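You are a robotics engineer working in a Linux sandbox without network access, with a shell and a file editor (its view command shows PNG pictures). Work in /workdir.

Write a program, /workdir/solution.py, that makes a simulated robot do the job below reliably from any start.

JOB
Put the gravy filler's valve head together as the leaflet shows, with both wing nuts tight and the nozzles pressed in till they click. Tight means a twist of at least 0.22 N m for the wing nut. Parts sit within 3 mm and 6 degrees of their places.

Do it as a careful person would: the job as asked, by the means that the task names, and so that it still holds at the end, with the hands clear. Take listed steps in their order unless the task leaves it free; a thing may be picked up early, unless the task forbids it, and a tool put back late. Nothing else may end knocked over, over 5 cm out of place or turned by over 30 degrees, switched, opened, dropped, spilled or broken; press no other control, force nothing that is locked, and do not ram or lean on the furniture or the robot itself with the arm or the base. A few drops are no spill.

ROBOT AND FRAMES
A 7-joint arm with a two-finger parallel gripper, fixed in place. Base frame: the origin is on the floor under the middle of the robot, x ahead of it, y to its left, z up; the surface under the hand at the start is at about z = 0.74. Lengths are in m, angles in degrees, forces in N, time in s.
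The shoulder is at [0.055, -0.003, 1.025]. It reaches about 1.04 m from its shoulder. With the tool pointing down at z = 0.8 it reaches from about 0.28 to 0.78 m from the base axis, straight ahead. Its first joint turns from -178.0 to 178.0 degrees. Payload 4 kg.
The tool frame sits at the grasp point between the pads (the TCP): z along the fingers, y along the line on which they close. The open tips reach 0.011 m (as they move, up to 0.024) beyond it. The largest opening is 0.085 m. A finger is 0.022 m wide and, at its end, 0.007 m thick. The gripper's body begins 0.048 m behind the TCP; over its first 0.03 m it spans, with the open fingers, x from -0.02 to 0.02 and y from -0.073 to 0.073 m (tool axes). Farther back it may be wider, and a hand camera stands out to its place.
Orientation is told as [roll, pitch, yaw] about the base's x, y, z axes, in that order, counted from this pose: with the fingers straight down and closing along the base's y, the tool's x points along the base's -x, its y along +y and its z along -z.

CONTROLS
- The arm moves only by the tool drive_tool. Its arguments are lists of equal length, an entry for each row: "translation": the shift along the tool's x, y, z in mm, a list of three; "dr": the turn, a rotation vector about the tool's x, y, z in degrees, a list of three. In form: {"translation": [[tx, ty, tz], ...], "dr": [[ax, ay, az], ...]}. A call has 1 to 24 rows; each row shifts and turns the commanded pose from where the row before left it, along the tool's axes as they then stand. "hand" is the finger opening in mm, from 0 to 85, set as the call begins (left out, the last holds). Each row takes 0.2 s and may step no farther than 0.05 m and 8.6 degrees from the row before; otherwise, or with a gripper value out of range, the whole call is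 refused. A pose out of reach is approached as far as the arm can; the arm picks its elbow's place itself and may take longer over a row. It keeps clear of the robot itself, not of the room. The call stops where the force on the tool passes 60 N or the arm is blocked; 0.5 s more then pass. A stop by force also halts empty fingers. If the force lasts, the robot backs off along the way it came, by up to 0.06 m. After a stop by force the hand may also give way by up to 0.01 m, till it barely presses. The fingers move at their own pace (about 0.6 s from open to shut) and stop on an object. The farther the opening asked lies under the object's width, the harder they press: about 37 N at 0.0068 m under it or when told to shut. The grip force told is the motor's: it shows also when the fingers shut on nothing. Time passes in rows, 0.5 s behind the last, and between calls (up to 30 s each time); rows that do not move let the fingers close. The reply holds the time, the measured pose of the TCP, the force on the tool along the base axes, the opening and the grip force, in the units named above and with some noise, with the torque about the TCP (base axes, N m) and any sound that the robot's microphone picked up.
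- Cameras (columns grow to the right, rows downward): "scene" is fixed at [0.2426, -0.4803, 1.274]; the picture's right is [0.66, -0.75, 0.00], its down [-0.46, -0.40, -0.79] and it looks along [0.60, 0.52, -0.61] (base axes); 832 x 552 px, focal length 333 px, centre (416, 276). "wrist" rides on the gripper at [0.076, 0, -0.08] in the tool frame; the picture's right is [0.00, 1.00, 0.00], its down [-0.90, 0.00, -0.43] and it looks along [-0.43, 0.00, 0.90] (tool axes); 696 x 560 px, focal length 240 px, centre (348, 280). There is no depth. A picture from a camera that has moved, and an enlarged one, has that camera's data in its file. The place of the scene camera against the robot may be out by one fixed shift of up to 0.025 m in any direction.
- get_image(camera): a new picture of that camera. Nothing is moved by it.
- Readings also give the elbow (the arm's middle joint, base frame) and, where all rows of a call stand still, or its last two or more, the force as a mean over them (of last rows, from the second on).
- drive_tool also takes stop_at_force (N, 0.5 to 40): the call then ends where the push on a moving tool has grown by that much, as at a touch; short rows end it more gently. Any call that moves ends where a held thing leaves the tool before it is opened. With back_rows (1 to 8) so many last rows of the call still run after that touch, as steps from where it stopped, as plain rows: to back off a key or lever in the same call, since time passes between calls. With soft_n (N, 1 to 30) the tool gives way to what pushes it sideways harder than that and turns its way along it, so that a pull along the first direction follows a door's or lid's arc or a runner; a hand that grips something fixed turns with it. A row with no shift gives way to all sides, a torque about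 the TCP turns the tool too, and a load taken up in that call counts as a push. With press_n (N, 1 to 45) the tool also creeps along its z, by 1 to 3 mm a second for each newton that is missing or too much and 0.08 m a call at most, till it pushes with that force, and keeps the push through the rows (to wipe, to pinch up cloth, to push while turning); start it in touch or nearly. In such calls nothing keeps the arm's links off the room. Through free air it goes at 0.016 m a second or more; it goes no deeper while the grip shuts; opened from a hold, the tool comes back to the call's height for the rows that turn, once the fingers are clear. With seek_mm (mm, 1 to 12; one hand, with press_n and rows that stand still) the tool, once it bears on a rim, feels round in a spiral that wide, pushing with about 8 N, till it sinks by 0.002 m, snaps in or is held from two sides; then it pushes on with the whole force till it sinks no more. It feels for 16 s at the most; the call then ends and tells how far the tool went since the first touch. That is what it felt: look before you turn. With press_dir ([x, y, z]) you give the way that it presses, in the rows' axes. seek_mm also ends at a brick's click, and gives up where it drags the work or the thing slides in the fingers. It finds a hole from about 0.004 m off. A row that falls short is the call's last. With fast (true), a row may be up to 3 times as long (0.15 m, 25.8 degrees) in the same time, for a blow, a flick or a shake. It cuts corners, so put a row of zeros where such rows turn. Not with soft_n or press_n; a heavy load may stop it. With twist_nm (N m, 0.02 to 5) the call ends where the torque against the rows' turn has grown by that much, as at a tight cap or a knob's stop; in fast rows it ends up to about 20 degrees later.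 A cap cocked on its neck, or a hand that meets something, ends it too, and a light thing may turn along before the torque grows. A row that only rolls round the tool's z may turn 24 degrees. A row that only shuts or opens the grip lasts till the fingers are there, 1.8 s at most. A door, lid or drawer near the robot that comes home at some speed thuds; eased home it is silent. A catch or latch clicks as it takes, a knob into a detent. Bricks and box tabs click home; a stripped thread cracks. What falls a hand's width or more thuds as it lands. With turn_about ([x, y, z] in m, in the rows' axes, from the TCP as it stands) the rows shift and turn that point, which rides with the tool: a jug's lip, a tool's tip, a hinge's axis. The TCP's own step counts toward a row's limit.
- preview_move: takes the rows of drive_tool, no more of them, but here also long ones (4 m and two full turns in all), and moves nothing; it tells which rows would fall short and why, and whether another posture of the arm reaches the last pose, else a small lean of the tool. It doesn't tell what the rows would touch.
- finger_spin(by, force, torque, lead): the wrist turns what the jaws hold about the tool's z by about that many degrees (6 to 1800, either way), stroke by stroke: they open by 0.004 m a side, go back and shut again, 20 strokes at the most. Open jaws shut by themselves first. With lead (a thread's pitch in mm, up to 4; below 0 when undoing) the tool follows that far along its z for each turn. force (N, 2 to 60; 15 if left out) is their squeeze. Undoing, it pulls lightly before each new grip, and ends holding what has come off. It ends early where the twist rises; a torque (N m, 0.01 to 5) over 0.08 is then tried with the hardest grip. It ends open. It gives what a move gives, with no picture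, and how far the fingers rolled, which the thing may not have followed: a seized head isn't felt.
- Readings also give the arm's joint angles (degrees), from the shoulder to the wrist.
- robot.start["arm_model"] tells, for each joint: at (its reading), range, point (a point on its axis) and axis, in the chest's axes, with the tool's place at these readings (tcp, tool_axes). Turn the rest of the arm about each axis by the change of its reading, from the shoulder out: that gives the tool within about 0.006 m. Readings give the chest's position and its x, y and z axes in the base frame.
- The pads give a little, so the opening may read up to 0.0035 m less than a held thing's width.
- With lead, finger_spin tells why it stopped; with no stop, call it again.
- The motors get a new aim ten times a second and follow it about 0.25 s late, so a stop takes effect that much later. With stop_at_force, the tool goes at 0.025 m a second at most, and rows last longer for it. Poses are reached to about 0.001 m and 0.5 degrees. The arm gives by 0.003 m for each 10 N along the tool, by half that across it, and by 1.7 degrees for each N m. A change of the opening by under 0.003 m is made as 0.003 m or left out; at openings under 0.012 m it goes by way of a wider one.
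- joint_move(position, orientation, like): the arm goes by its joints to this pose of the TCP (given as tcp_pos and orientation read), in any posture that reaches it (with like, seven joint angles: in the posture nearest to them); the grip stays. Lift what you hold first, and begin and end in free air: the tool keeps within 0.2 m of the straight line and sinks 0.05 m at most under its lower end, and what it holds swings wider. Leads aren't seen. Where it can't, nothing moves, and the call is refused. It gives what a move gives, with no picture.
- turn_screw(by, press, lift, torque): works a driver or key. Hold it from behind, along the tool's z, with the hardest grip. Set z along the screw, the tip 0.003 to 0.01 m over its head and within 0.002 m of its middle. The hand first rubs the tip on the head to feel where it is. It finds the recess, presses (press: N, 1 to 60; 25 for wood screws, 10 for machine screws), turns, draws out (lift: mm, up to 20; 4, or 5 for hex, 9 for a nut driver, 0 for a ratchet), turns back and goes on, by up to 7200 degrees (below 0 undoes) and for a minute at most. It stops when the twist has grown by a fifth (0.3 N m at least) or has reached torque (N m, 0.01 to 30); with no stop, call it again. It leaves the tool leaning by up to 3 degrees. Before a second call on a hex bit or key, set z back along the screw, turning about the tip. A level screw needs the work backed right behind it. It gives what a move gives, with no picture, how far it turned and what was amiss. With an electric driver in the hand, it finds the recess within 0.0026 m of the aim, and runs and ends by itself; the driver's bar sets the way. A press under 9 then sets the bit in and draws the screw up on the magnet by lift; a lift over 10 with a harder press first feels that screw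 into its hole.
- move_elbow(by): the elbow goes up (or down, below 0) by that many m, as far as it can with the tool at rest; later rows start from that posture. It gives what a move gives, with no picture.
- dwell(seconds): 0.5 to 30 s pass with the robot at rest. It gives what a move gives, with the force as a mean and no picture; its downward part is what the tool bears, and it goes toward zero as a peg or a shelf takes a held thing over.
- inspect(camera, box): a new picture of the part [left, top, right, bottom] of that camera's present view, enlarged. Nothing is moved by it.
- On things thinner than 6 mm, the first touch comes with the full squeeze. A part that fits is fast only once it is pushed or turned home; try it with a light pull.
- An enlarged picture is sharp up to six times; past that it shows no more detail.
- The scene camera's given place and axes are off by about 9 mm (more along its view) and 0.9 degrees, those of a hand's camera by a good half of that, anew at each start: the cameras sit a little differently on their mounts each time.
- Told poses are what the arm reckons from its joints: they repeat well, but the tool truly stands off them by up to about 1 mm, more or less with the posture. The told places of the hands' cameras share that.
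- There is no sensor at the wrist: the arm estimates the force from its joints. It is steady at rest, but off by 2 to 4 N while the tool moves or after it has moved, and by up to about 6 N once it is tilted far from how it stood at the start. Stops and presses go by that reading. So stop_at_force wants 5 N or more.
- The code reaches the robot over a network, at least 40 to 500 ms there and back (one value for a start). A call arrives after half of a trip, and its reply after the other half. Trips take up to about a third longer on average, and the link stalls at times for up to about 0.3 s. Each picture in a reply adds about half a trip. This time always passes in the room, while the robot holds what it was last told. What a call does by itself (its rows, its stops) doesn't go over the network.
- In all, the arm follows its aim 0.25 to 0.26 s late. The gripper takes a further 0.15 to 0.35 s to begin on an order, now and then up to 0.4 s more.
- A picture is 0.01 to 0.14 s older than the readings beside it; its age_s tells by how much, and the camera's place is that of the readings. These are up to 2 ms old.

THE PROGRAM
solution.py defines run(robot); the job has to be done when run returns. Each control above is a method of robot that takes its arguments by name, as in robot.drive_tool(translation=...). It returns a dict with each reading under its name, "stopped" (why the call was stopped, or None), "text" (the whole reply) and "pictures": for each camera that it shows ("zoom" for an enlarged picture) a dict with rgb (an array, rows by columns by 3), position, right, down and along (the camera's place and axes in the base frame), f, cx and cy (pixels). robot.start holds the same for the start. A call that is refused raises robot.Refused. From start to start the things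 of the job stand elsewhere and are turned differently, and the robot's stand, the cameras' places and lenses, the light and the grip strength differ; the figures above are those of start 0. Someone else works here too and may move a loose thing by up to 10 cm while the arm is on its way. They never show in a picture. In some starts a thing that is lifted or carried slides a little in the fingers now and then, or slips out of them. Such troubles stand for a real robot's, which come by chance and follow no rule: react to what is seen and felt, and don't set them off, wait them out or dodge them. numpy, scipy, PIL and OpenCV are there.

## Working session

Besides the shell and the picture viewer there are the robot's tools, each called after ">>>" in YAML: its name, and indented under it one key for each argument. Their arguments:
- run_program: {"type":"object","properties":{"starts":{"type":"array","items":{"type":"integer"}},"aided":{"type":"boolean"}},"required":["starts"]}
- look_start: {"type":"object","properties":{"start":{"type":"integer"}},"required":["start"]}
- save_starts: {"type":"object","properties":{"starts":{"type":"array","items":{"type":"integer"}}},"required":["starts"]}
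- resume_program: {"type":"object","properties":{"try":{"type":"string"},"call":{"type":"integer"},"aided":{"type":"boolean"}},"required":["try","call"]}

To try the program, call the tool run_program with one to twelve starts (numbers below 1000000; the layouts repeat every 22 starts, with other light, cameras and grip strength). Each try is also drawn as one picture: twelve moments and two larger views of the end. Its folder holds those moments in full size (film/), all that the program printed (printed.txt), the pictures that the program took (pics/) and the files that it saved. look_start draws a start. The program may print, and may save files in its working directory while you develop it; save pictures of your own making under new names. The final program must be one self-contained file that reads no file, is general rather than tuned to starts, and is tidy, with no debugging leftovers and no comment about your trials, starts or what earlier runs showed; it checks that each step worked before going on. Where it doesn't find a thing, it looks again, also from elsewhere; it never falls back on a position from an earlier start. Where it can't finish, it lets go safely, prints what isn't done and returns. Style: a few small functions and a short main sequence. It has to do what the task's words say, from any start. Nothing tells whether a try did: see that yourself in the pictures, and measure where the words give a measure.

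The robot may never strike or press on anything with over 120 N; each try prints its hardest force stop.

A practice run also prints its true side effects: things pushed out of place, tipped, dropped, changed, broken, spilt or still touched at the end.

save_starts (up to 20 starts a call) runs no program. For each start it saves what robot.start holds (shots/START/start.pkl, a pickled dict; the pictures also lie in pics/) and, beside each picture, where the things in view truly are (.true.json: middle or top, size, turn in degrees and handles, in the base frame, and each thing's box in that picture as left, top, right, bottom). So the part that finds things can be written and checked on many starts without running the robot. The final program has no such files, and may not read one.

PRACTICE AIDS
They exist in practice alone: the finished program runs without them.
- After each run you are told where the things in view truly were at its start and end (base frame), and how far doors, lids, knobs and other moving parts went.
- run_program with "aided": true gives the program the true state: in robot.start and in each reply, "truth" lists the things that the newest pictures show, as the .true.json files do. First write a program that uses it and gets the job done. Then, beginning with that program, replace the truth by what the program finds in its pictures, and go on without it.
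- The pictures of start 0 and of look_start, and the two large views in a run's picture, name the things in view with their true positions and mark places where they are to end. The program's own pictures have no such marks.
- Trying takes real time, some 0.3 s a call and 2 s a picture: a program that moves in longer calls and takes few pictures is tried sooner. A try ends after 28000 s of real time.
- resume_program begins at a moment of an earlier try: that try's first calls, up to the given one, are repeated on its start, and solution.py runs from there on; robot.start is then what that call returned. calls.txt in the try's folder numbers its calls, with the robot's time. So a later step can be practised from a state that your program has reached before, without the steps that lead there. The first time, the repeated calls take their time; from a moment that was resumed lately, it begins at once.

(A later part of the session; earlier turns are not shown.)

>>> run_program:
  starts: [36,34,46,30,31,39,26,29,44,42]
  aided: true

```text
start 36: the program ran to its end; ended at 1527 s after 801 calls; force stops 0; side effects: none; picture: runs/023_start36/film.png
truly, at the start (base frame, m): valve seat middle [0.567, 0.497, 0.751], turned -174.0 degrees; valve seat middle [0.481, 0.371, 0.755], turned -89.0 degrees; valve seat middle [0.588, 0.267, 0.769], turned 1.0 degrees; poppet middle [0.482, 0.246, 0.759], turned 70.0 degrees; poppet middle [0.752, 0.189, 0.759], turned -19.0 degrees; poppet middle [0.77, 0.35, 0.759], turned -155.0 degrees; spring middle [0.601, 0.205, 0.749], turned 132.0 degrees; spring middle [0.456, 0.342, 0.753], turned -111.0 degrees; spring middle [0.491, 0.052, 0.753], turned 67.0 degrees; sight tube middle [0.686,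 0.168, 0.76], turned -179.0 degrees; sight tube middle [0.643, -0.42, 0.76], turned -178.0 degrees; sight tube middle [0.475, -0.252, 0.765], turned -53.0 degrees; head cover middle [0.625, 0.034, 0.753], turned 91.0 degrees; wing nut middle [0.557, -0.393, 0.749], turned 126.0 degrees; wing nut middle [0.38, -0.301, 0.749], turned 114.0 degrees; nozzle middle [0.405, -0.365, 0.752], turned -93.0 degrees
truly, at the end (base frame, m): valve seat middle [0.549, 0.05, 0.784], turned -8.0 degrees; valve seat middle [0.55, -0.007, 0.781], turned -14.0 degrees; valve seat middle [0.501, 0.108, 0.757], turned 97.0 degrees; poppet middle [0.45, 0.121, 0.755], turned 45.0 degrees; poppet middle [0.549, -0.007, 0.797], turned -169.0 degrees; poppet middle [0.542, 0.048, 0.801], turned -68.0 degrees; spring middle [0.549, -0.009, 0.815], turned 2.0 degrees; spring middle [0.427, 0.136, 0.749], turned 54.0 degrees; spring middle [0.532, 0.046, 0.818], turned 168.0 degrees; sight tube middle [0.549, -0.007, 0.804], turned 117.0 degrees; sight tube middle [0.529, 0.045, 0.811], turned 79.0 degrees; sight tube middle [0.469, 0.115, 0.76], turned 74.0 degrees; head cover middle [0.634, 0.008, 0.746], turned 99.0 degrees; wing nut middle [0.557, -0.393, 0.749], turned 126.0 degrees; wing nut middle [0.38, -0.301, 0.749], turned 114.0 degrees; nozzle middle [0.405, -0.365, 0.752], turned -93.0 degrees
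Stopped: a cover won't go into its place. Steps not done: cover, wing nut, nozzle

start 34: the program ran to its end; ended at 2004 s after 1064 calls; force stops 0; side effects: none; picture: runs/023_start34/film.png
truly, at the start (base frame, m): valve seat middle [0.347, -0.615, 0.751], turned -37.0 degrees; valve seat middle [0.383, -0.548, 0.755], turned 87.0 degrees; valve seat middle [0.585, -0.473, 0.751], turned 165.0 degrees; poppet middle [0.31, -0.739, 0.759], turned 12.0 degrees; poppet middle [0.24, -0.504, 0.759], turned 121.0 degrees; poppet middle [0.33, -0.79, 0.759], turned 62.0 degrees; spring middle [0.346, -0.658, 0.753], turned -83.0 degrees; spring middle [0.25, -0.626, 0.753], turned 150.0 degrees; spring middle [0.407, -0.593, 0.753], turned 54.0 degrees; sight tube middle [-0.267, -0.549, 0.76], turned 86.0 degrees; sight tube middle [0.124, -0.457, 0.765], turned 153.0 degrees; sight tube middle [-0.071, -0.686, 0.783], turned -88.0 degrees; head cover middle [0.2, -0.675, 0.758], turned -180.0 degrees; wing nut middle [-0.047, -0.769, 0.749], turned -113.0 degrees; wing nut middle [-0.112, -0.762, 0.752], turned 46.0 degrees; nozzle middle [0.194, -0.392, 0.752], turned 65.0 degrees
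truly, at the end (base frame, m): spring middle [0.201, -0.55, 0.815], turned 70.0 degrees; head cover middle [0.201, -0.55, 0.835], turned 180.0 degrees; wing nut middle [0.306, -0.55, 0.853], turned 105.0 degrees; wing nut middle [0.094, -0.55, 0.853], turned -106.0 degrees; nozzle middle [0.257, -0.55, 0.853], turned 179.0 degrees; nozzle middle [0.201, -0.55, 0.853], turned 150.0 degrees; nozzle middle [0.145, -0.55, 0.853], turned 167.0 degrees; cover rest middle [0.2, -0.675, 0.746], turned 180.0 degrees; drying board middle [-0.1, -0.63, 0.749], turned -180.0 degrees; leaflet middle [0.187, -0.926, 0.873], turned 179.0 degrees
The valve head is together: the wing nuts are tight and the nozzles are home.

start 46: the program ran to its end; ended at 1818 s after 1004 calls; force stops 0; side effects: none; picture: runs/023_start46/film.png
truly, at the start (base frame, m): valve seat middle [0.536, 0.435, 0.769], turned 148.0 degrees; valve seat middle [0.459, 0.313, 0.751], turned -18.0 degrees; valve seat middle [0.458, 0.196, 0.751], turned -76.0 degrees; poppet middle [0.737, 0.25, 0.759], turned -1.0 degrees; poppet middle [0.669, 0.561, 0.759], turned -48.0 degrees; poppet middle [0.736, 0.201, 0.759], turned -169.0 degrees; spring middle [0.746, 0.161, 0.753], turned 34.0 degrees; spring middle [0.486, 0.253, 0.753], turned -44.0 degrees; spring middle [0.473, 0.146, 0.753], turned -151.0 degrees; sight tube middle [0.626, -0.039, 0.76], turned -178.0 degrees; sight tube middle [0.572, -0.161, 0.783], turned 61.0 degrees; sight tube middle [0.49, -0.218, 0.765], turned 55.0 degrees; head cover middle [0.675, 0.1, 0.758], turned -90.0 degrees; wing nut middle [0.617, 0.17, 0.749], turned -148.0 degrees; wing nut middle [0.804, -0.269, 0.749], turned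 -85.0 degrees; nozzle middle [0.683, -0.054, 0.753], turned 139.0 degrees
truly, at the end (base frame, m): sight tube middle [0.551, 0.043, 0.804], turned -124.0 degrees; sight tube middle [0.551, 0.101, 0.804], turned -120.0 degrees; sight tube middle [0.551, 0.157, 0.804], turned -105.0 degrees; head cover middle [0.55, 0.099, 0.835], turned -90.0 degrees; wing nut middle [0.55, 0.206, 0.853], turned -167.0 degrees; wing nut middle [0.55, -0.006, 0.853], turned 62.0 degrees; nozzle middle [0.55, 0.099, 0.853], turned 31.0 degrees; nozzle middle [0.55, 0.155, 0.853], turned -57.0 degrees; nozzle middle [0.55, 0.043, 0.853], turned -76.0 degrees; cover rest middle [0.675, 0.1, 0.746], turned -90.0 degrees; drying board middle [0.63, -0.2, 0.749], turned -90.0 degrees; leaflet middle [0.881, 0.132, 0.873], turned -88.0 degrees
The valve head is together: the wing nuts are tight and the nozzles are home.

start 30: the program ran to its end; ended at 2242 s after 1051 calls; force stops 0; side effects: none; picture: runs/023_start30/film.png
truly, at the start (base frame, m): valve seat middle [0.551, 0.042, 0.755], turned 6.0 degrees; valve seat middle [0.492, 0.17, 0.755], turned -89.0 degrees; valve seat middle [0.614, -0.05, 0.751], turned -10.0 degrees; poppet middle [0.454, 0.335, 0.759], turned -88.0 degrees; poppet middle [0.617, 0.396, 0.759], turned 59.0 degrees; poppet middle [0.746, -0.223, 0.759], turned -168.0 degrees; spring middle [0.735, 0.092, 0.771], turned 123.0 degrees; spring middle [0.458, 0.284, 0.753], turned 155.0 degrees; spring middle [0.481, 0.109, 0.753], turned -51.0 degrees; sight tube middle [0.475, -0.342, 0.765], turned 145.0 degrees; sight tube middle [0.588, -0.342, 0.783], turned -21.0 degrees; sight tube middle [0.677, -0.362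, 0.783], turned -134.0 degrees; head cover middle [0.675, -0.092, 0.758], turned -90.0 degrees; wing nut middle [0.516, -0.561, 0.749], turned -130.0 degrees; wing nut middle [0.649, -0.527, 0.752], turned 158.0 degrees; nozzle middle [0.827, -0.456, 0.752], turned -105.0 degrees
truly, at the end (base frame, m): valve seat middle [0.55, -0.156, 0.781], turned 83.0 degrees; valve seat middle [0.55, -0.1, 0.781], turned 80.0 degrees; valve seat middle [0.55, -0.044, 0.781], turned 81.0 degrees; poppet middle [0.551, -0.1, 0.797], turned -167.0 degrees; sight tube middle [0.551, -0.1, 0.804], turned -5.0 degrees; sight tube middle [0.551, -0.157, 0.804], turned 84.0 degrees; sight tube middle [0.551, -0.044, 0.804], turned 92.0 degrees; head cover middle [0.551, -0.1, 0.835], turned -90.0 degrees; wing nut middle [0.55, 0.006, 0.853], turned -59.0 degrees; wing nut middle [0.55, -0.206, 0.853], turned 45.0 degrees; nozzle middle [0.551, -0.156, 0.853], turned -102.0 degrees; nozzle middle [0.551, -0.1, 0.853], turned -81.0 degrees; nozzle middle [0.551, -0.044, 0.853], turned -91.0 degrees; cover rest middle [0.675, -0.092, 0.746], turned -90.0 degrees; drying board middle [0.64, -0.402, 0.749], turned -90.0 degrees; leaflet middle [0.883, -0.183, 0.873], turned -90.0 degrees
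The valve head is together: the wing nuts are tight and the nozzles are home.

start 31: the program ran to its end; ended at 2640 s after 1278 calls; force stops 0; side effects: none; picture: runs/023_start31/film.png
truly, at the start (base frame, m): valve seat middle [0.721, 0.104, 0.751], turned -140.0 degrees; valve seat middle [0.479, 0.222, 0.755], turned 89.0 degrees; valve seat middle [0.492, 0.339, 0.755], turned 83.0 degrees; poppet middle [0.688, 0.095, 0.759], turned -51.0 degrees; poppet middle [0.895, 0.223, 0.759], turned 130.0 degrees; poppet middle [0.618, 0.426, 0.752], turned 144.0 degrees; spring middle [0.697, 0.397, 0.753], turned -165.0 degrees; spring middle [0.669, 0.349, 0.771], turned -99.0 degrees; spring middle [0.526, 0.132, 0.753], turned 34.0 degrees; sight tube middle [0.672, -0.084, 0.76], turned 113.0 degrees; sight tube middle [0.737, -0.489, 0.765], turned -32.0 degrees; sight tube middle [0.47, -0.444, 0.76], turned -75.0 degrees; head cover middle [0.737, -0.067, 0.758], turned -84.0 degrees; wing nut middle [0.527, -0.331, 0.767], turned 170.0 degrees; wing nut middle [0.662, -0.193, 0.749], turned -156.0 degrees; nozzle middle [0.41, -0.106, 0.752], turned 22.0 degrees
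truly, at the end (base frame, m): valve seat middle [0.6, 0.006, 0.781], turned -96.0 degrees; valve seat middle [0.6, -0.05, 0.781], turned -107.0 degrees; valve seat middle [0.6, -0.106, 0.781], turned 38.0 degrees; poppet middle [0.601, -0.105, 0.797], turned 84.0 degrees; sight tube middle [0.599, -0.05, 0.804], turned -10.0 degrees; sight tube middle [0.601, 0.007, 0.804], turned 102.0 degrees; sight tube middle [0.601, -0.105, 0.804], turned 79.0 degrees; head cover middle [0.6, -0.05, 0.835], turned -90.0 degrees; wing nut middle [0.6, 0.056, 0.853], turned 132.0 degrees; wing nut middle [0.6, -0.156, 0.853], turned 39.0 degrees; nozzle middle [0.6, -0.05, 0.853], turned -121.0 degrees; nozzle middle [0.6, 0.006, 0.853], turned -56.0 degrees; nozzle middle [0.601, -0.106, 0.853], turned -102.0 degrees; cover rest middle [0.737, -0.067, 0.746], turned -84.0 degrees; leaflet middle [0.927, -0.065, 0.873], turned -87.0 degrees; drying board middle [0.632, -0.368, 0.749], turned -79.0 degrees
The valve head is together: the wing nuts are tight and the nozzles are home.

start 39: the program ran to its end; ended at 2119 s after 1152 calls; force stops 0; side effects: none; picture: runs/023_start39/film.png
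truly, at the start (base frame, m): valve seat middle [0.476, 0.42, 0.755], turned -90.0 degrees; valve seat middle [0.455, 0.469, 0.751], turned 176.0 degrees; valve seat middle [0.795, 0.493, 0.751], turned 17.0 degrees; poppet middle [0.751, 0.128, 0.759], turned 145.0 degrees; poppet middle [0.547, 0.235, 0.752], turned 91.0 degrees; poppet middle [0.706, 0.572, 0.759], turned 76.0 degrees; spring middle [0.669, 0.495, 0.771], turned -177.0 degrees; spring middle [0.517, 0.293, 0.753], turned 78.0 degrees; spring middle [0.607, 0.259, 0.753], turned 89.0 degrees; sight tube middle [0.735, -0.048, 0.765], turned 1.0 degrees; sight tube middle [0.641, -0.257, 0.783], turned -101.0 degrees; sight tube middle [0.616, -0.339, 0.765], turned 8.0 degrees; head cover middle [0.667, 0.076, 0.758], turned -87.0 degrees; wing nut middle [0.589, -0.162, 0.767], turned -88.0 degrees; wing nut middle [0.497, -0.217, 0.749], turned -99.0 degrees; nozzle middle [0.52, -0.322, 0.752], turned -133.0 degrees
truly, at the end (base frame, m): valve seat middle [0.55, 0.1, 0.781], turned -169.0 degrees; valve seat middle [0.55, 0.044, 0.781], turned -125.0 degrees; valve seat middle [0.55, 0.155, 0.781], turned 78.0 degrees; poppet middle [0.551, 0.099, 0.797], turned -20.0 degrees; poppet middle [0.55, 0.043, 0.797], turned -101.0 degrees; poppet middle [0.551, 0.156, 0.797], turned 138.0 degrees; sight tube middle [0.55, 0.099, 0.804], turned -167.0 degrees; sight tube middle [0.55, 0.154, 0.804], turned 49.0 degrees; sight tube middle [0.55, 0.044, 0.804], turned -81.0 degrees; head cover middle [0.55, 0.1, 0.835], turned -90.0 degrees; wing nut middle [0.55, -0.006, 0.853], turned 136.0 degrees; wing nut middle [0.55, 0.206, 0.853], turned -105.0 degrees; nozzle middle [0.55, 0.044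, 0.853], turned -138.0 degrees; nozzle middle [0.551, 0.156, 0.853], turned -49.0 degrees; nozzle middle [0.55, 0.1, 0.853], turned -90.0 degrees; cover rest middle [0.667, 0.076, 0.746], turned -87.0 degrees
The valve head is together: the wing nuts are tight and the nozzles are home.

start 26: the program ran to its end; ended at 2924 s after 1494 calls; force stops 0; side effects: none; picture: runs/023_start26/film.png
truly, at the start (base frame, m): valve seat middle [0.696, 0.442, 0.769], turned -118.0 degrees; valve seat middle [0.635, 0.147, 0.755], turned -86.0 degrees; valve seat middle [0.486, 0.025, 0.751], turned 151.0 degrees; poppet middle [0.445, 0.274, 0.759], turned -79.0 degrees; poppet middle [0.676, 0.205, 0.759], turned -108.0 degrees; poppet middle [0.835, 0.348, 0.759], turned -51.0 degrees; spring middle [0.592, 0.497, 0.753], turned -122.0 degrees; spring middle [0.469, 0.244, 0.749], turned -86.0 degrees; spring middle [0.747, 0.063, 0.753], turned -128.0 degrees; sight tube middle [0.568, -0.391, 0.765], turned 19.0 degrees; sight tube middle [0.772, -0.258, 0.765], turned 75.0 degrees; sight tube middle [0.65, -0.42, 0.76], turned 7.0 degrees; head cover middle [0.676, 0.03, 0.758], turned -89.0 degrees; wing nut middle [0.565, -0.112, 0.749], turned 13.0 degrees; wing nut middle [0.755, -0.369, 0.749], turned -150.0 degrees; nozzle middle [0.426, -0.038, 0.752], turned -2.0 degrees
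truly, at the end (base frame, m): valve seat middle [0.549, 0.106, 0.781], turned -88.0 degrees; valve seat middle [0.55, -0.006, 0.781], turned -18.0 degrees; valve seat middle [0.55, 0.05, 0.781], turned -88.0 degrees; poppet middle [0.549, 0.051, 0.797], turned 101.0 degrees; poppet middle [0.55, -0.006, 0.797], turned 32.0 degrees; poppet middle [0.55, 0.106, 0.797], turned 7.0 degrees; spring middle [0.548, 0.051, 0.815], turned -28.0 degrees; spring middle [0.549, -0.005, 0.815], turned 42.0 degrees; sight tube middle [0.549, 0.05, 0.805], turned -7.0 degrees; sight tube middle [0.549, 0.106, 0.805], turned -165.0 degrees; sight tube middle [0.551, -0.007, 0.804], turned -145.0 degrees; head cover middle [0.55, 0.051, 0.839], turned -90.0 degrees; wing nut middle [0.55, 0.156, 0.852], turned 176.0 degrees; wing nut middle [0.55, -0.055, 0.863], turned 72.0 degrees; nozzle middle [0.426, -0.038, 0.752], turned -2.0 degrees; nozzle middle [0.454, -0.272, 0.752], turned 61.0 degrees
Stopped: a wing nut doesn't follow its thread. Steps not done: wing nut, nozzle

start 29: the program ran to its end; ended at 2097 s after 1024 calls; force stops 0; side effects: none; picture: runs/023_start29/film.png
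truly, at the start (base frame, m): valve seat middle [0.578, 0.455, 0.751], turned -178.0 degrees; valve seat middle [0.566, 0.201, 0.755], turned 64.0 degrees; valve seat middle [0.447, 0.436, 0.751], turned 23.0 degrees; poppet middle [0.596, 0.173, 0.752], turned -113.0 degrees; poppet middle [0.413, 0.149, 0.759], turned 112.0 degrees; poppet middle [0.456, 0.18, 0.752], turned -69.0 degrees; spring middle [0.641, 0.312, 0.771], turned 34.0 degrees; spring middle [0.804, 0.257, 0.753], turned 78.0 degrees; spring middle [0.643, 0.424, 0.771], turned 63.0 degrees; sight tube middle [0.54, -0.157, 0.76], turned 131.0 degrees; sight tube middle [0.617, -0.259, 0.783], turned -3.0 degrees; sight tube middle [0.476, -0.404, 0.765], turned 26.0 degrees; head cover middle [0.665, -0.017, 0.758], turned -104.0 degrees; wing nut middle [0.505, -0.284, 0.753], turned 135.0 degrees; wing nut middle [0.738, -0.176, 0.752], turned 136.0 degrees; nozzle middle [0.792, -0.301, 0.752], turned -170.0 degrees
truly, at the end (base frame, m): poppet middle [0.55, -0.057, 0.797], turned -83.0 degrees; spring middle [0.551, -0.058, 0.815], turned 109.0 degrees; sight tube middle [0.549, -0.057, 0.804], turned -109.0 degrees; head cover middle [0.55, -0.001, 0.835], turned -90.0 degrees; wing nut middle [0.55, -0.106, 0.853], turned 26.0 degrees; wing nut middle [0.55, 0.106, 0.853], turned 46.0 degrees; nozzle middle [0.55, -0.001, 0.853], turned -90.0 degrees; nozzle middle [0.55, -0.057, 0.853], turned 113.0 degrees; nozzle middle [0.55, 0.055, 0.853], turned -91.0 degrees; cover rest middle [0.683, 0.024, 0.746], turned -95.0 degrees; drying board middle [0.63, -0.3, 0.749], turned -90.0 degrees; leaflet middle [0.931, -0.023, 0.873], turned -85.0 degrees
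The valve head is together: the wing nuts are tight and the nozzles are home.

start 44: the program ran to its end; ended at 2249 s after 1126 calls; force stops 0; side effects: none; picture: runs/023_start44/film.png
truly, at the start (base frame, m): valve seat middle [0.616, 0.265, 0.769], turned 89.0 degrees; valve seat middle [0.486, 0.42, 0.751], turned -177.0 degrees; valve seat middle [0.744, 0.173, 0.758], turned 67.0 degrees; poppet middle [0.743, 0.444, 0.759], turned -62.0 degrees; poppet middle [0.461, 0.184, 0.759], turned -74.0 degrees; poppet middle [0.441, 0.084, 0.759], turned -107.0 degrees; spring middle [0.771, 0.318, 0.753], turned 102.0 degrees; spring middle [0.491, 0.286, 0.753], turned -49.0 degrees; spring middle [0.761, 0.029, 0.753], turned 95.0 degrees; sight tube middle [0.466, -0.302, 0.783], turned 147.0 degrees; sight tube middle [0.54, -0.429, 0.765], turned 62.0 degrees; sight tube middle [0.595, -0.335, 0.783], turned -101.0 degrees; head cover middle [0.701, 0.012, 0.758], turned 89.0 degrees; wing nut middle [0.765, -0.294, 0.749], turned 98.0 degrees; wing nut middle [0.618, -0.175, 0.752], turned -5.0 degrees; nozzle middle [0.676, -0.175, 0.752], turned 84.0 degrees
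truly, at the end (base frame, m): valve seat middle [0.55, -0.056, 0.781], turned 165.0 degrees; valve seat middle [0.55, 0.0, 0.781], turned -101.0 degrees; valve seat middle [0.55, 0.056, 0.781], turned -140.0 degrees; poppet middle [0.551, 0.056, 0.797], turned -31.0 degrees; poppet middle [0.55, -0.056, 0.797], turned -100.0 degrees; spring middle [0.551, -0.057, 0.815], turned 27.0 degrees; sight tube middle [0.549, 0.0, 0.805], turned -17.0 degrees; sight tube middle [0.55, -0.055, 0.805], turned -148.0 degrees; sight tube middle [0.55, 0.056, 0.804], turned 4.0 degrees; head cover middle [0.55, 0.0, 0.835], turned 90.0 degrees; wing nut middle [0.55, 0.106, 0.853], turned 27.0 degrees; wing nut middle [0.55, -0.106, 0.853], turned -53.0 degrees; nozzle middle [0.55, 0.056, 0.853], turned -78.0 degrees; nozzle middle [0.55, -0.056, 0.853], turned -126.0 degrees; nozzle middle [0.55, 0.0, 0.853], turned -100.0 degrees; cover rest middle [0.675, 0.0, 0.746], turned -90.0 degrees
The valve head is together: the wing nuts are tight and the nozzles are home.

start 42: the program ran to its end; ended at 2110 s after 1168 calls; force stops 0; side effects: none; picture: runs/023_start42/film.png
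truly, at the start (base frame, m): valve seat middle [0.489, 0.077, 0.751], turned -2.0 degrees; valve seat middle [0.514, 0.154, 0.753], turned 103.0 degrees; valve seat middle [0.607, 0.373, 0.769], turned -78.0 degrees; poppet middle [0.451, 0.251, 0.759], turned -151.0 degrees; poppet middle [0.435, 0.337, 0.759], turned -161.0 degrees; poppet middle [0.795, 0.337, 0.759], turned 178.0 degrees; spring middle [0.73, 0.191, 0.771], turned -59.0 degrees; spring middle [0.747, 0.083, 0.753], turned -87.0 degrees; spring middle [0.627, 0.452, 0.753], turned 168.0 degrees; sight tube middle [0.789, -0.344, 0.765], turned -92.0 degrees; sight tube middle [0.458, -0.322, 0.76], turned 84.0 degrees; sight tube middle [0.46, -0.105, 0.765], turned 107.0 degrees; head cover middle [0.675, 0.0, 0.758], turned -90.0 degrees; wing nut middle [0.612, -0.134, 0.749], turned -52.0 degrees; wing nut middle [0.66, -0.14, 0.749], turned -17.0 degrees; nozzle middle [0.402, -0.083, 0.752], turned -145.0 degrees
truly, at the end (base frame, m): valve seat middle [0.55, -0.056, 0.781], turned 115.0 degrees; poppet middle [0.549, -0.055, 0.797], turned -92.0 degrees; spring middle [0.549, -0.055, 0.815], turned 18.0 degrees; sight tube middle [0.549, -0.057, 0.805], turned -163.0 degrees; head cover middle [0.55, 0.0, 0.84], turned -90.0 degrees; wing nut middle [0.552, -0.089, 0.865], turned -67.0 degrees; wing nut middle [0.55, 0.106, 0.852], turned 33.0 degrees; nozzle middle [0.402, -0.083, 0.752], turned -145.0 degrees; nozzle middle [0.462, -0.223, 0.752], turned 158.0 degrees; nozzle middle [0.743, -0.113, 0.752], turned 78.0 degrees; cover rest middle [0.675, 0.0, 0.746], turned -90.0 degrees; drying board middle [0.63, -0.3, 0.749], turned -90.0 degrees; leaflet middle [0.887,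 0.005, 0.873], turned -91.0 degrees
Stopped: a wing nut doesn't follow its thread. Steps not done: wing nut, nozzle
```

```bash
cd /workdir; wc -l src/*.py; ls runs | tail -15; tail -3 /tmp/mem.log; cat src/85_nuts.py src/90_main.py
```

```text
   85 src/10_geometry.py
  143 src/20_shapes.py
   31 src/25_parts.py
  121 src/30_vision.py
   49 src/35_search.py
  222 src/40_things.py
  130 src/50_arm.py
   75 src/52_hand.py
   70 src/60_body.py
  143 src/65_bench.py
  207 src/70_plan.py
  154 src/80_moves.py
  106 src/85_nuts.py
   33 src/90_main.py
 1569 total
020_start11
020_start3
020_start9
021_start1
022_start1
023_start26
023_start29
023_start30
023_start31
023_start34
023_start36
023_start39
023_start42
023_start44
023_start46
Mem:            3984         334        3698          13         151        3650
Mem:            3984         437        3545          13         247        3546
Mem:            3984         370        3625          13         226        3614


# ---------------------------------------------------------------- the wing nuts

PITCH = 1.25     # of the studs' thread
TWIST = 0.5      # N m at which a nut counts as tight, with a margin for the reading's noise
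HUB, SPAN = 18.7, 56.0   # across a nut's hub, and an opening that clears its wings


def over_nut(nut, yaw):
    """The tool pointing down with its camera toward `yaw` and its fingertips beside a nut's hub."""
    return hand_pose(yaw, 0, nut.p + (fingertip(HUB) - 8) * Z)


def wrist_for(nut):
    """The last joint's angle that lines the pads up with a nut's wings and leaves room for a stroke."""
    return (heading(nut.T[:3, 0]) - heading(nut.p) + 60) % 180 - 60


def gauge(bench, nut):
    """See a nut on its stud from both sides of the cover; gives the gap between the two, or None if it is gone."""
    views = []
    for side in (-90, 90):
        bench.arm.travel(raised(over_nut(nut, heading(bench.body.T[:3, 1]) + side), HOVER + 6), hand=85)
        views.append(bench.camera.shoot(nut.p, 2.5))
    fits = [refine(views, NUT, matches(views[0], NUT, spun(pose(p=nut.p + up * Z), 6, 180), 4, 0.7)[0][1],
                   (2, 1.3, 0.9, 0.6, 0.6), (0.1, 0.1, 0.01, 1e3, 1e3, 1)) for up in (-3, 0, 3, 6)]
    score, T = max(((likeness(views, NUTS, T), T) for T in fits), key=first)
    if score < 0.3:
        return bench.unfit(nut)
    nut.T = T
    hide(views, [nut])
    cover = refine(views, COVER, bench.those(COVERS)[0].T, (2, 1.3, 0.9, 0.6), (1, 1, 0.01, 1e7, 1e7, 1e5))
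    return nut.p[2] - cover[2, 3] - 18.5


def screw(arm, nut, degrees, pace):
    """Turn a nut clockwise with its wings between the fingers, `pace` degrees a row; tells whether it went tight."""
    stop = None
    arm.travel(raised(over_nut(nut, heading(nut.p) + wrist_for(nut)), 30), hand=SPAN)
    while degrees > 10 and not stop:
        wrist = wrist_for(nut)
        stroke = min(degrees, wrist + 110, 180)
        arm.roll(posture(arm.aim)[6] - wrist, 23)
        arm.ease(over_nut(nut, heading(nut.p) + wrist))
        arm.grip(HUB - 10)
        arm.go(raised(arm.aim, -1))
        stop = arm.roll(stroke, pace, twist_nm=TWIST)
        turned = wrist - posture(arm.T)[6]
        nut.T = pose(turn(Z, -turned) @ nut.T[:3, :3], nut.p - turned / 360 * PITCH * Z)
        degrees -= stroke
        arm.grip(SPAN)
    arm.go(raised(arm.aim, HOVER))
    return "torque" in str(stop)


def run_down(bench, nut):
    """Spin a nut down till it is just clear of the cover; tells whether it is there."""
    for _ in range(5):
        left = gauge(bench, nut)
        if left is None or left < 0.9:
            return left is not None
        screw(bench.arm, nut, 360 * min((left - 0.5) / PITCH, 5.5), 23)
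    raise Trouble("a wing nut doesn't follow its thread")


def tighten(bench):
    """Run both nuts down, then tighten them in turn so that the cover stays level; tells whether both are tight on it."""
    nuts, in_a_row = bench.those(NUTS), 0
    if not all(run_down(bench, nut) for nut in nuts):
        return False
    for nut in nuts * 8:
        in_a_row = in_a_row + 1 if screw(bench.arm, nut, 120, 5) else 0
        if in_a_row == 4:
            return all(left is not None and left < 1.2 for left in [gauge(bench, nut) for nut in nuts])
    return False


# ---------------------------------------------------------------- the nozzles

NOZZLE_HOME = 113.0   # the height of its middle above the table


def press(bench, nozzle):
    """Press on a nozzle with the shut fingertips, harder each time; tells whether it clicked or is seen to be home."""
    arm, home = bench.arm, pose(p=np.r_[nozzle.p[:2], bench.table + NOZZLE_HOME])
    tool = hand_pose(heading(nozzle.p), 0, home[:3, 3] + (22 + fingertip(0)) * Z)
    arm.travel(raised(tool, 20), hand=0)
    for force in (30, 38, 45):
        arm.ease(tool, 2, 6)
        arm.follow([arm.aim] * 10, press_n=force)
        clicked = any(sound in arm.reply["text"] for sound in ("snap", "click"))
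        down = arm.T[2, 3] < tool[2, 3] + 2.5
        arm.go(raised(tool, 20), stride=10)
        if down:
            break
    if not (clicked and down):
        arm.go(raised(tool, HOVER), hand=85)
        if not in_place(bench, NOZZLES, home if down else nozzle.T):
            return bench.unfit(nozzle)
    nozzle.T = home if down else nozzle.T
    return down


def press_home(bench):
    return all([press(bench, nozzle) for nozzle in bench.those(NOZZLES)])


# ---------------------------------------------------------------- the job

# The leaflet's steps: the kind of part, its places along the body, the height at which its middle comes to rest,
# and what makes it fast.
STEPS = [(SEATS, POCKETS, 41, None), (POPPETS, POCKETS, 57, None), (SPRINGS, POCKETS, 74.6, None),
         (TUBES, POCKETS, 64.5, None), (COVERS, [0], 95, None), (NUTS, STUDS, 121, tighten),
         (NOZZLES, POCKETS, 120, press_home)]


def assemble(bench, kind, xs, height, fasten):
    """One step of the leaflet."""
    for _ in range(3):
        fit(bench, kind, [bench.body.T @ pose(p=(x, 0, height)) for x in xs])
        if fasten is None or fasten(bench):
            return
    raise Trouble(f"the {kind.name}s can't be made fast")


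def run(robot):
    arm, steps = Arm(robot), list(STEPS)
    try:
        camera = Camera(arm)
        bench = Bench(camera, calibrate(camera, find_body(camera)))
        while steps:
            assemble(bench, *steps[0])
            del steps[0]
        print("The valve head is together: the wing nuts are tight and the nozzles are home.")
    except (Trouble, robot.Refused) as trouble:
        print(f"Stopped: {trouble}. Steps not done:", ", ".join(kind.name for kind, *_ in steps))
    arm.put_down()
    arm.go(aloft(raised(arm.aim, 2 * HOVER)))
```

```bash
cd /workdir; grep -n -i -E "gauge|screw|nut" runs/023_start26/log.txt | cut -c1-220 | tail -60; cat runs/023_start26/printed.txt | tail
```

```text
124:c673 FIND wing nut [564.0, -112.0, 750.0] t 90 s 0.67 true[0.8, -0.5, -1.2] t90 1s
130:c699 FIND wing nut [753.0, -367.0, 750.0] t 90 s 0.7 true[1.6, -1.8, -1.3] t90 2s
133:c717 FIND wing nut [753.0, -367.0, 750.0] t 90 s 0.58 true[1.5, -1.7, -1.2] t90 5s
136:c735 FIND wing nut [755.0, -368.0, 750.0] t 90 s 0.59 true[1.3, -2.0, -1.3] t90 5s
139:c753 FIND wing nut [755.0, -369.0, 750.0] t 90 s 0.61 true[0.9, -1.0, -1.2] t90 5s
142:c765 FIND wing nut [748.0, -376.0, 750.0] t 90 s 0.7 true[1.8, -1.3, -1.3] t90 2s
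152:c802 FIND wing nut [787.0, 71.0, 753.0] t 73 s 0.44 true[1.7, -0.0, -1.4] t73 11s
155:c817 FIND wing nut [787.0, 71.0, 753.0] t 74 s 0.43 true[1.8, -0.3, -1.4] t73 2s
158:c832 FIND wing nut [787.0, 71.0, 753.0] t 74 s 0.42 true[1.6, -0.1, -1.3] t73 2s
161:c847 FIND wing nut [788.0, 71.0, 753.0] t 74 s 0.42 true[1.2, -0.0, -1.3] t73 2s
164:c862 FIND wing nut [787.0, 71.0, 753.0] t 74 s 0.42 true[2.2, -0.3, -1.4] t73 2s
167:c877 FIND wing nut [788.0, 71.0, 753.0] t 74 s 0.42 true[1.4, -0.0, -1.4] t73 2s
171:c898 FIND wing nut [398.0, 372.0, 750.0] t 90 s 0.71 true[1.2, 0.4, -1.3] t90 2s
175:c919 FIND wing nut [403.0, 368.0, 753.0] t 0 s 0.74 true[1.5, 0.4, -1.3] t0 1s
181:c946  gauge 9.14 at [549.3, 156.2, 121.7] yaw 1 true[0.7, -0.2, -1.4] t0 true[2.2, -0.3, -0.8] t0
182:c1021  screw 1980 False yaw 158
183:c1030  gauge 1.39 at [549.0, 155.8, 114.9] yaw 2 true[1.0, 0.2, -1.6] t0 true[2.2, -0.3, -0.8] t0
184:c1045  screw 258 False yaw 101
185:c1054  gauge 1.08 at [549.4, 155.9, 114.2] yaw 111 true[0.6, 0.1, -1.9] t0 true[2.2, -0.3, 0.2] t1
186:c1063  screw 167 False yaw 122
187:c1072  gauge 1.03 at [549.6, 155.8, 113.7] yaw 124 true[0.4, 0.2, -2.4] t0 true[1.2, 0.7, 2.2] t2
188:c1081  screw 153 False yaw 150
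189:c1090  gauge -0.32 at [549.5, 155.8, 112.4] yaw 174 true[0.5, 0.2, -1.2] t0 true[1.2, 0.7, 3.2] t3
190:c1098  gauge 12.0 at [549.5, -55.7, 124.4] yaw 120 true[0.5, 0.7, -1.2] t3 true[1.2, 0.7, 3.2] t3
191:c1174  screw 1980 False yaw 127
192:c1181  gauge 8.69 at [550.0, -55.3, 124.6] yaw 122 true[1.0, 0.3, -2.4] t3 true[1.2, 0.7, 3.2] t3
193:c1257  screw 1980 False yaw 128
194:c1264  gauge 8.26 at [550.0, -55.2, 124.6] yaw 128 true[1.0, 0.2, -2.4] t3 true[1.2, 0.7, 3.2] t3
195:c1340  screw 1980 False yaw 131
196:c1347  gauge 7.98 at [549.7, -55.0, 124.4] yaw 110 true[0.3, -0.0, -2.2] t3 true[1.2, 0.7, 3.2] t3
197:c1416  screw 1980 False yaw 114
198:c1423  gauge 8.12 at [549.9, -55.0, 124.3] yaw 91 true[0.1, 0.0, -2.0] t3 true[1.2, 0.7, 3.2] t3
199:c1492  screw 1980 False yaw 97
Stopped: a wing nut doesn't follow its thread. Steps not done: wing nut, nozzle
```

```bash
cd /workdir; for s in 42 34 46 30 31 39 29 44; do echo == $s; grep -n -i -E " gauge| screw" runs/023_start$s/log.txt | cut -c1-160 | cut -d: -f2- | head -24; done
```

```text
== 42
c615  gauge 8.61 at [550.3, 105.9, 122.1] yaw 120 true[-0.3, 0.1, -1.1] t0 true[-0.1, 0.2, -0.0] t0
c684  screw 1980 False yaw 104
c693  gauge 2.1 at [550.3, 106.0, 114.9] yaw 128 true[-0.3, 0.0, -0.9] t0 true[-0.1, 0.2, -0.0] t0
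c714  screw 460 False yaw 24
c723  gauge 1.05 at [550.2, 106.0, 113.3] yaw 29 true[-0.2, 0.0, -1.3] t0 true[-0.1, 0.2, 3.0] t2
c738  screw 158 False yaw 49
c747  gauge 1.32 at [550.4, 105.9, 113.4] yaw 72 true[-0.4, 0.1, -1.5] t0 true[-0.1, 0.2, 5.0] t4
c756  screw 235 True yaw 4
c765  gauge 0.63 at [550.2, 105.9, 112.6] yaw 32 true[-0.2, 0.1, -0.6] t0 true[-0.1, 0.2, 5.0] t4
c773  gauge 7.87 at [549.7, -105.5, 126.1] yaw 120 true[-0.7, 0.5, -1.1] t4 true[-0.1, 0.2, 5.0] t4
c849  screw 1980 False yaw 137
c856  gauge 9.35 at [548.5, -100.8, 126.4] yaw 116 true[-0.5, -0.2, -0.5] t4 true[-0.1, 0.2, 5.0] t4
c932  screw 1980 False yaw 128
c939  gauge 9.66 at [547.5, -96.4, 126.8] yaw 104 true[-0.5, 0.4, -0.8] t4 true[-0.1, 0.2, 5.0] t4
c1014  screw 1980 False yaw 118
c1021  gauge 9.38 at [549.9, -95.4, 126.5] yaw 94 true[0.1, 0.4, -1.6] t4 true[-0.1, 0.2, 5.0] t4
c1090  screw 1980 False yaw 106
c1097  gauge 9.56 at [550.8, -93.9, 126.4] yaw 82 true[0.2, -0.1, -1.5] t4 true[-0.1, 0.2, 5.0] t4
c1166  screw 1980 False yaw 92
== 34
c609  gauge 8.07 at [306.1, -550.7, 121.7] yaw 30 true[-0.1, 0.7, -1.0] t0 true[1.1, 0.4, -0.3] t0
c684  screw 1980 False yaw 86
c693  gauge 1.4 at [306.2, -550.8, 114.8] yaw 58 true[-0.2, 0.8, -1.1] t0 true[1.1, 0.4, -0.3] t0
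c714  screw 260 False yaw 172
c724  gauge 0.89 at [305.9, -550.3, 114.0] yaw 158 true[0.1, 0.3, -1.4] t0 true[1.1, 0.4, -0.3] t0
c732  gauge 6.35 at [93.9, -550.2, 121.1] yaw 59 true[0.1, 0.2, -0.4] t0 true[1.1, 0.4, -0.3] t0
c801  screw 1684 False yaw 60
c810  gauge 0.91 at [93.8, -550.4, 115.8] yaw 31 true[0.2, 0.4, -1.1] t0 true[1.1, 0.4, -0.3] t0
c819  screw 119 False yaw 99
c828  gauge 0.41 at [93.7, -550.6, 115.2] yaw 93 true[0.3, 0.6, -0.5] t0 true[1.1, 0.4, -0.3] t0
c837  screw 120 True yaw 82
c852  screw 120 False yaw 165
c861  screw 120 True yaw 80
c870  screw 120 False yaw 51
c879  screw 120 True yaw 79
c894  screw 120 False yaw 124
c903  screw 120 True yaw 79
c912  screw 120 True yaw 54
c921  screw 120 True yaw 80
c930  screw 120 True yaw 50
c939  gauge 0.3 at [305.7, -549.8, 113.4] yaw 105 true[0.3, -0.2, -0.8] t0 true[1.1, 0.4, -0.3] t0
c949  gauge -0.42 at [93.7, -549.8, 113.0] yaw 73 true[0.3, -0.2, -0.4] t0 true[1.1, 0.4, -0.3] t0
== 46
c591  gauge 7.55 at [550.3, 206.9, 121.6] yaw 90 true[-0.3, -0.9, -1.0] t0 true[-0.3, -1.8, -0.5] t0
c666  screw 1980 False yaw 63
c676  gauge 0.62 at [550.1, 206.4, 114.9] yaw 90 true[-0.1, -0.4, -1.4] t0 true[-0.3, -1.8, -0.5] t0
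c684  gauge 8.11 at [550.6, -5.6, 122.0] yaw 120 true[-0.6, -0.4, -1.5] t0 true[-0.3, -1.8, -0.5] t0
c760  screw 1980 False yaw 121
c769  gauge 1.2 at [550.4, -5.5, 115.3] yaw 143 true[-0.4, -0.5, -1.8] t0 true[-0.3, -1.8, -0.5] t0
c784  screw 203 False yaw 121
c793  gauge 0.44 at [550.7, -5.5, 114.5] yaw 121 true[-0.7, -0.5, -2.0] t0 true[-0.3, -1.8, -0.5] t0
c802  screw 120 False yaw 147
c817  screw 120 True yaw 37
c832  screw 120 False yaw 24
c841  screw 120 True yaw 35
c850  screw 120 True yaw 169
c859  screw 120 True yaw 33
c868  screw 120 True yaw 160
c877  gauge -0.07 at [550.1, 206.4, 113.9] yaw 12 true[-0.1, -0.4, -1.4] t0 true[-0.3, -1.8, -0.5] t0
c887  gauge 0.26 at [550.5, -5.4, 114.2] yaw 62 true[-0.5, -0.6, -1.7] t0 true[-0.3, -1.8, -0.5] t0
== 30
c601  gauge 7.07 at [551.0, 5.9, 120.5] yaw 177 true[-1.0, 0.1, 1.0] t0 true[-0.1, 0.2, 0.6] t0
c670  screw 1892 False yaw 77
c679  gauge 1.11 at [551.0, 6.0, 114.5] yaw 100 true[-1.0, -0.0, 0.0] t0 true[-0.1, 0.2, 0.6] t0
c688  screw 176 False yaw 104
c697  gauge 0.51 at [551.3, 5.8, 114.1] yaw 106 true[-1.3, 0.2, 0.5] t0 true[-0.1, 0.2, 0.6] t0
c705  gauge 7.63 at [550.8, -206.6, 121.6] yaw 90 true[-0.8, 0.6, -0.0] t0 true[-0.1, 0.2, 0.6] t0
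c780  screw 1980 False yaw 113
c789  gauge 0.48 at [550.9, -206.3, 114.0] yaw 88 true[-0.9, 0.3, 0.5] t0 true[-0.1, 0.2, 0.6] t0
c798  screw 120 False yaw 167
c807  screw 120 False yaw 150
c816  screw 120 True yaw 94
c831  screw 120 False yaw 36
c840  screw 120 True yaw 91
c849  screw 120 True yaw 34
c858  screw 120 True yaw 90
c867  screw 120 True yaw 18
c876  gauge 0.16 at [550.6, 6.3, 113.5] yaw 121 true[-0.6, -0.3, 0.1] t0 true[-0.1, 0.2, 0.6] t0
c886  gauge -0.25 at [550.5, -205.9, 113.2] yaw 46 true[-0.5, -0.1, 0.4] t0 true[-0.1, 0.2, 0.6] t0
== 31
c657  gauge 7.7 at [600.2, 55.8, 121.6] yaw 176 true[-0.2, 0.2, -0.8] t0 true[-0.3, -0.2, -0.2] t0
c732  screw 1980 False yaw 164
c741  gauge 0.73 at [600.3, 56.0, 114.3] yaw 8 true[-0.3, 0.0, -0.5] t0 true[-0.3, -0.2, -0.2] t0
c749  gauge 7.13 at [600.2, -155.9, 121.6] yaw 120 true[-0.2, -0.1, -0.8] t0 true[-0.3, -0.2, -0.2] t0
c825  screw 1909 False yaw 28
c834  gauge 0.42 at [600.2, -155.9, 114.4] yaw 3 true[-0.2, -0.1, -0.6] t0 true[-0.3, -0.2, -0.2] t0
c843  screw 120 False yaw 75
c852  screw 120 False yaw 65
c862  screw 120 False yaw 135
c871  screw 120 False yaw 127
c880  screw 120 True yaw 106
c895  screw 120 True yaw 17
c904  screw 120 True yaw 101
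c913  screw 120 True yaw 14
c922  gauge 0.43 at [600.3, 56.1, 114.0] yaw 132 true[-0.3, -0.1, -1.2] t0 true[-0.3, -0.2, -0.2] t0
c932  gauge -0.67 at [600.4, -155.9, 113.5] yaw 39 true[-0.4, -0.1, -0.7] t0 true[-0.3, -0.2, -0.2] t0
== 39
c704  gauge 7.88 at [550.5, 206.0, 121.1] yaw 156 true[-0.5, -0.0, -0.6] t0 true[-0.7, -0.0, -0.5] t0
c779  screw 1980 False yaw 126
c788  gauge 1.01 at [550.5, 206.0, 114.3] yaw 152 true[-0.5, 0.0, -0.8] t0 true[-0.7, -0.0, -0.5] t0
c803  screw 147 False yaw 0
c812  gauge 0.35 at [550.5, 205.8, 113.6] yaw 25 true[-0.5, 0.2, -1.1] t0 true[-0.7, -0.0, -0.5] t0
c820  gauge 7.13 at [550.5, -6.1, 121.0] yaw 150 true[-0.5, 0.1, -0.5] t0 true[-0.7, -0.0, -0.5] t0
c895  screw 1908 False yaw 40
c904  gauge 0.21 at [550.8, -6.1, 114.4] yaw 63 true[-0.8, 0.1, -0.9] t0 true[-0.7, -0.0, -0.5] t0
c913  screw 120 False yaw 88
c923  screw 120 False yaw 123
c932  screw 120 True yaw 45
c947  screw 120 False yaw 4
c956  screw 120 True yaw 43
c965  screw 120 True yaw 105
c974  screw 120 True yaw 40
c984  screw 120 True yaw 104
c994  gauge 0.49 at [550.5, 205.9, 113.8] yaw 75 true[-0.5, 0.1, -1.3] t0 true[-0.7, -0.0, -0.5] t0
c1004  gauge -0.15 at [550.5, -6.0, 113.7] yaw 136 true[-0.5, 0.0, -1.2] t0 true[-0.7, -0.0, -0.5] t0
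== 29
c635  gauge 8.02 at [550.9, 105.5, 121.6] yaw 90 true[-0.9, 0.5, -0.9] t0 true[-0.9, -0.2, -0.2] t0
c704  screw 1980 False yaw 80
c713  gauge 1.01 at [550.5, 105.7, 114.7] yaw 103 true[-0.5, 0.3, -0.9] t0 true[-0.9, -0.2, -0.2] t0
c722  screw 146 False yaw 136
c731  gauge 0.36 at [550.3, 105.6, 113.8] yaw 139 true[-0.3, 0.4, -1.0] t0 true[-0.9, -0.2, -0.2] t0
c739  gauge 8.08 at [550.3, -106.4, 121.7] yaw 89 true[-0.3, 0.4, -0.9] t0 true[-0.9, -0.2, -0.2] t0
c808  screw 1980 False yaw 103
c817  gauge 1.57 at [550.5, -106.5, 115.2] yaw 79 true[-0.5, 0.5, -1.4] t0 true[-0.9, -0.2, -0.2] t0
c832  screw 309 True yaw 8
c841  gauge 0.43 at [550.8, -106.7, 114.1] yaw 28 true[-0.8, 0.7, -1.3] t0 true[-0.9, -0.2, -0.2] t0
c857  screw 120 True yaw 37
c866  screw 120 True yaw 179
c875  screw 120 True yaw 15
c884  screw 120 True yaw 177
c893  gauge 0.6 at [551.5, 105.5, 114.4] yaw 46 true[-1.5, 0.5, -1.7] t0 true[-0.9, -0.2, -0.2] t0
c903  gauge 0.52 at [551.1, -106.9, 113.8] yaw 26 true[-1.1, 0.9, -1.1] t0 true[-0.9, -0.2, -0.2] t0
== 44
c581  gauge 8.78 at [550.1, 105.3, 121.4] yaw 149 true[-0.1, 0.7, -0.5] t0 true[-0.2, 1.9, -0.2] t0
c656  screw 1980 False yaw 130
c665  gauge 0.96 at [550.1, 105.3, 114.3] yaw 156 true[-0.1, 0.7, -0.4] t0 true[-0.2, 1.9, -0.2] t0
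c680  screw 132 False yaw 21
c689  gauge 0.98 at [550.1, 105.2, 114.2] yaw 24 true[-0.1, 0.8, -0.3] t0 true[-0.2, 1.9, -0.2] t0
c704  screw 139 False yaw 63
c714  gauge 0.64 at [550.0, 105.3, 113.5] yaw 66 true[-0.0, 0.7, -0.6] t0 true[-0.2, 1.9, 0.8] t1
c722  gauge 6.22 at [550.1, -106.8, 121.5] yaw 90 true[-0.1, 0.8, -0.7] t0 true[-0.2, 1.9, 0.8] t1
c785  screw 1646 False yaw 78
c795  gauge 0.61 at [549.9, -106.9, 115.5] yaw 54 true[0.1, 0.9, -0.7] t0 true[-0.2, 1.9, 0.8] t1
c804  screw 120 True yaw 8
c813  screw 120 False yaw 115
c822  screw 120 True yaw 179
c837  screw 120 False yaw 178
c846  screw 120 True yaw 176
c855  screw 120 False yaw 61
c864  screw 120 True yaw 174
c874  screw 120 True yaw 125
c883  screw 120 True yaw 174
c892  screw 120 True yaw 101
c901  gauge 0.27 at [550.0, 105.2, 113.4] yaw 26 true[0.0, 0.8, -0.6] t0 true[-0.2, 0.9, -0.2] t0
c911  gauge 0.39 at [549.9, -106.9, 114.0] yaw 127 true[0.1, 0.9, -1.2] t0 true[-0.2, 0.9, -0.2] t0
```

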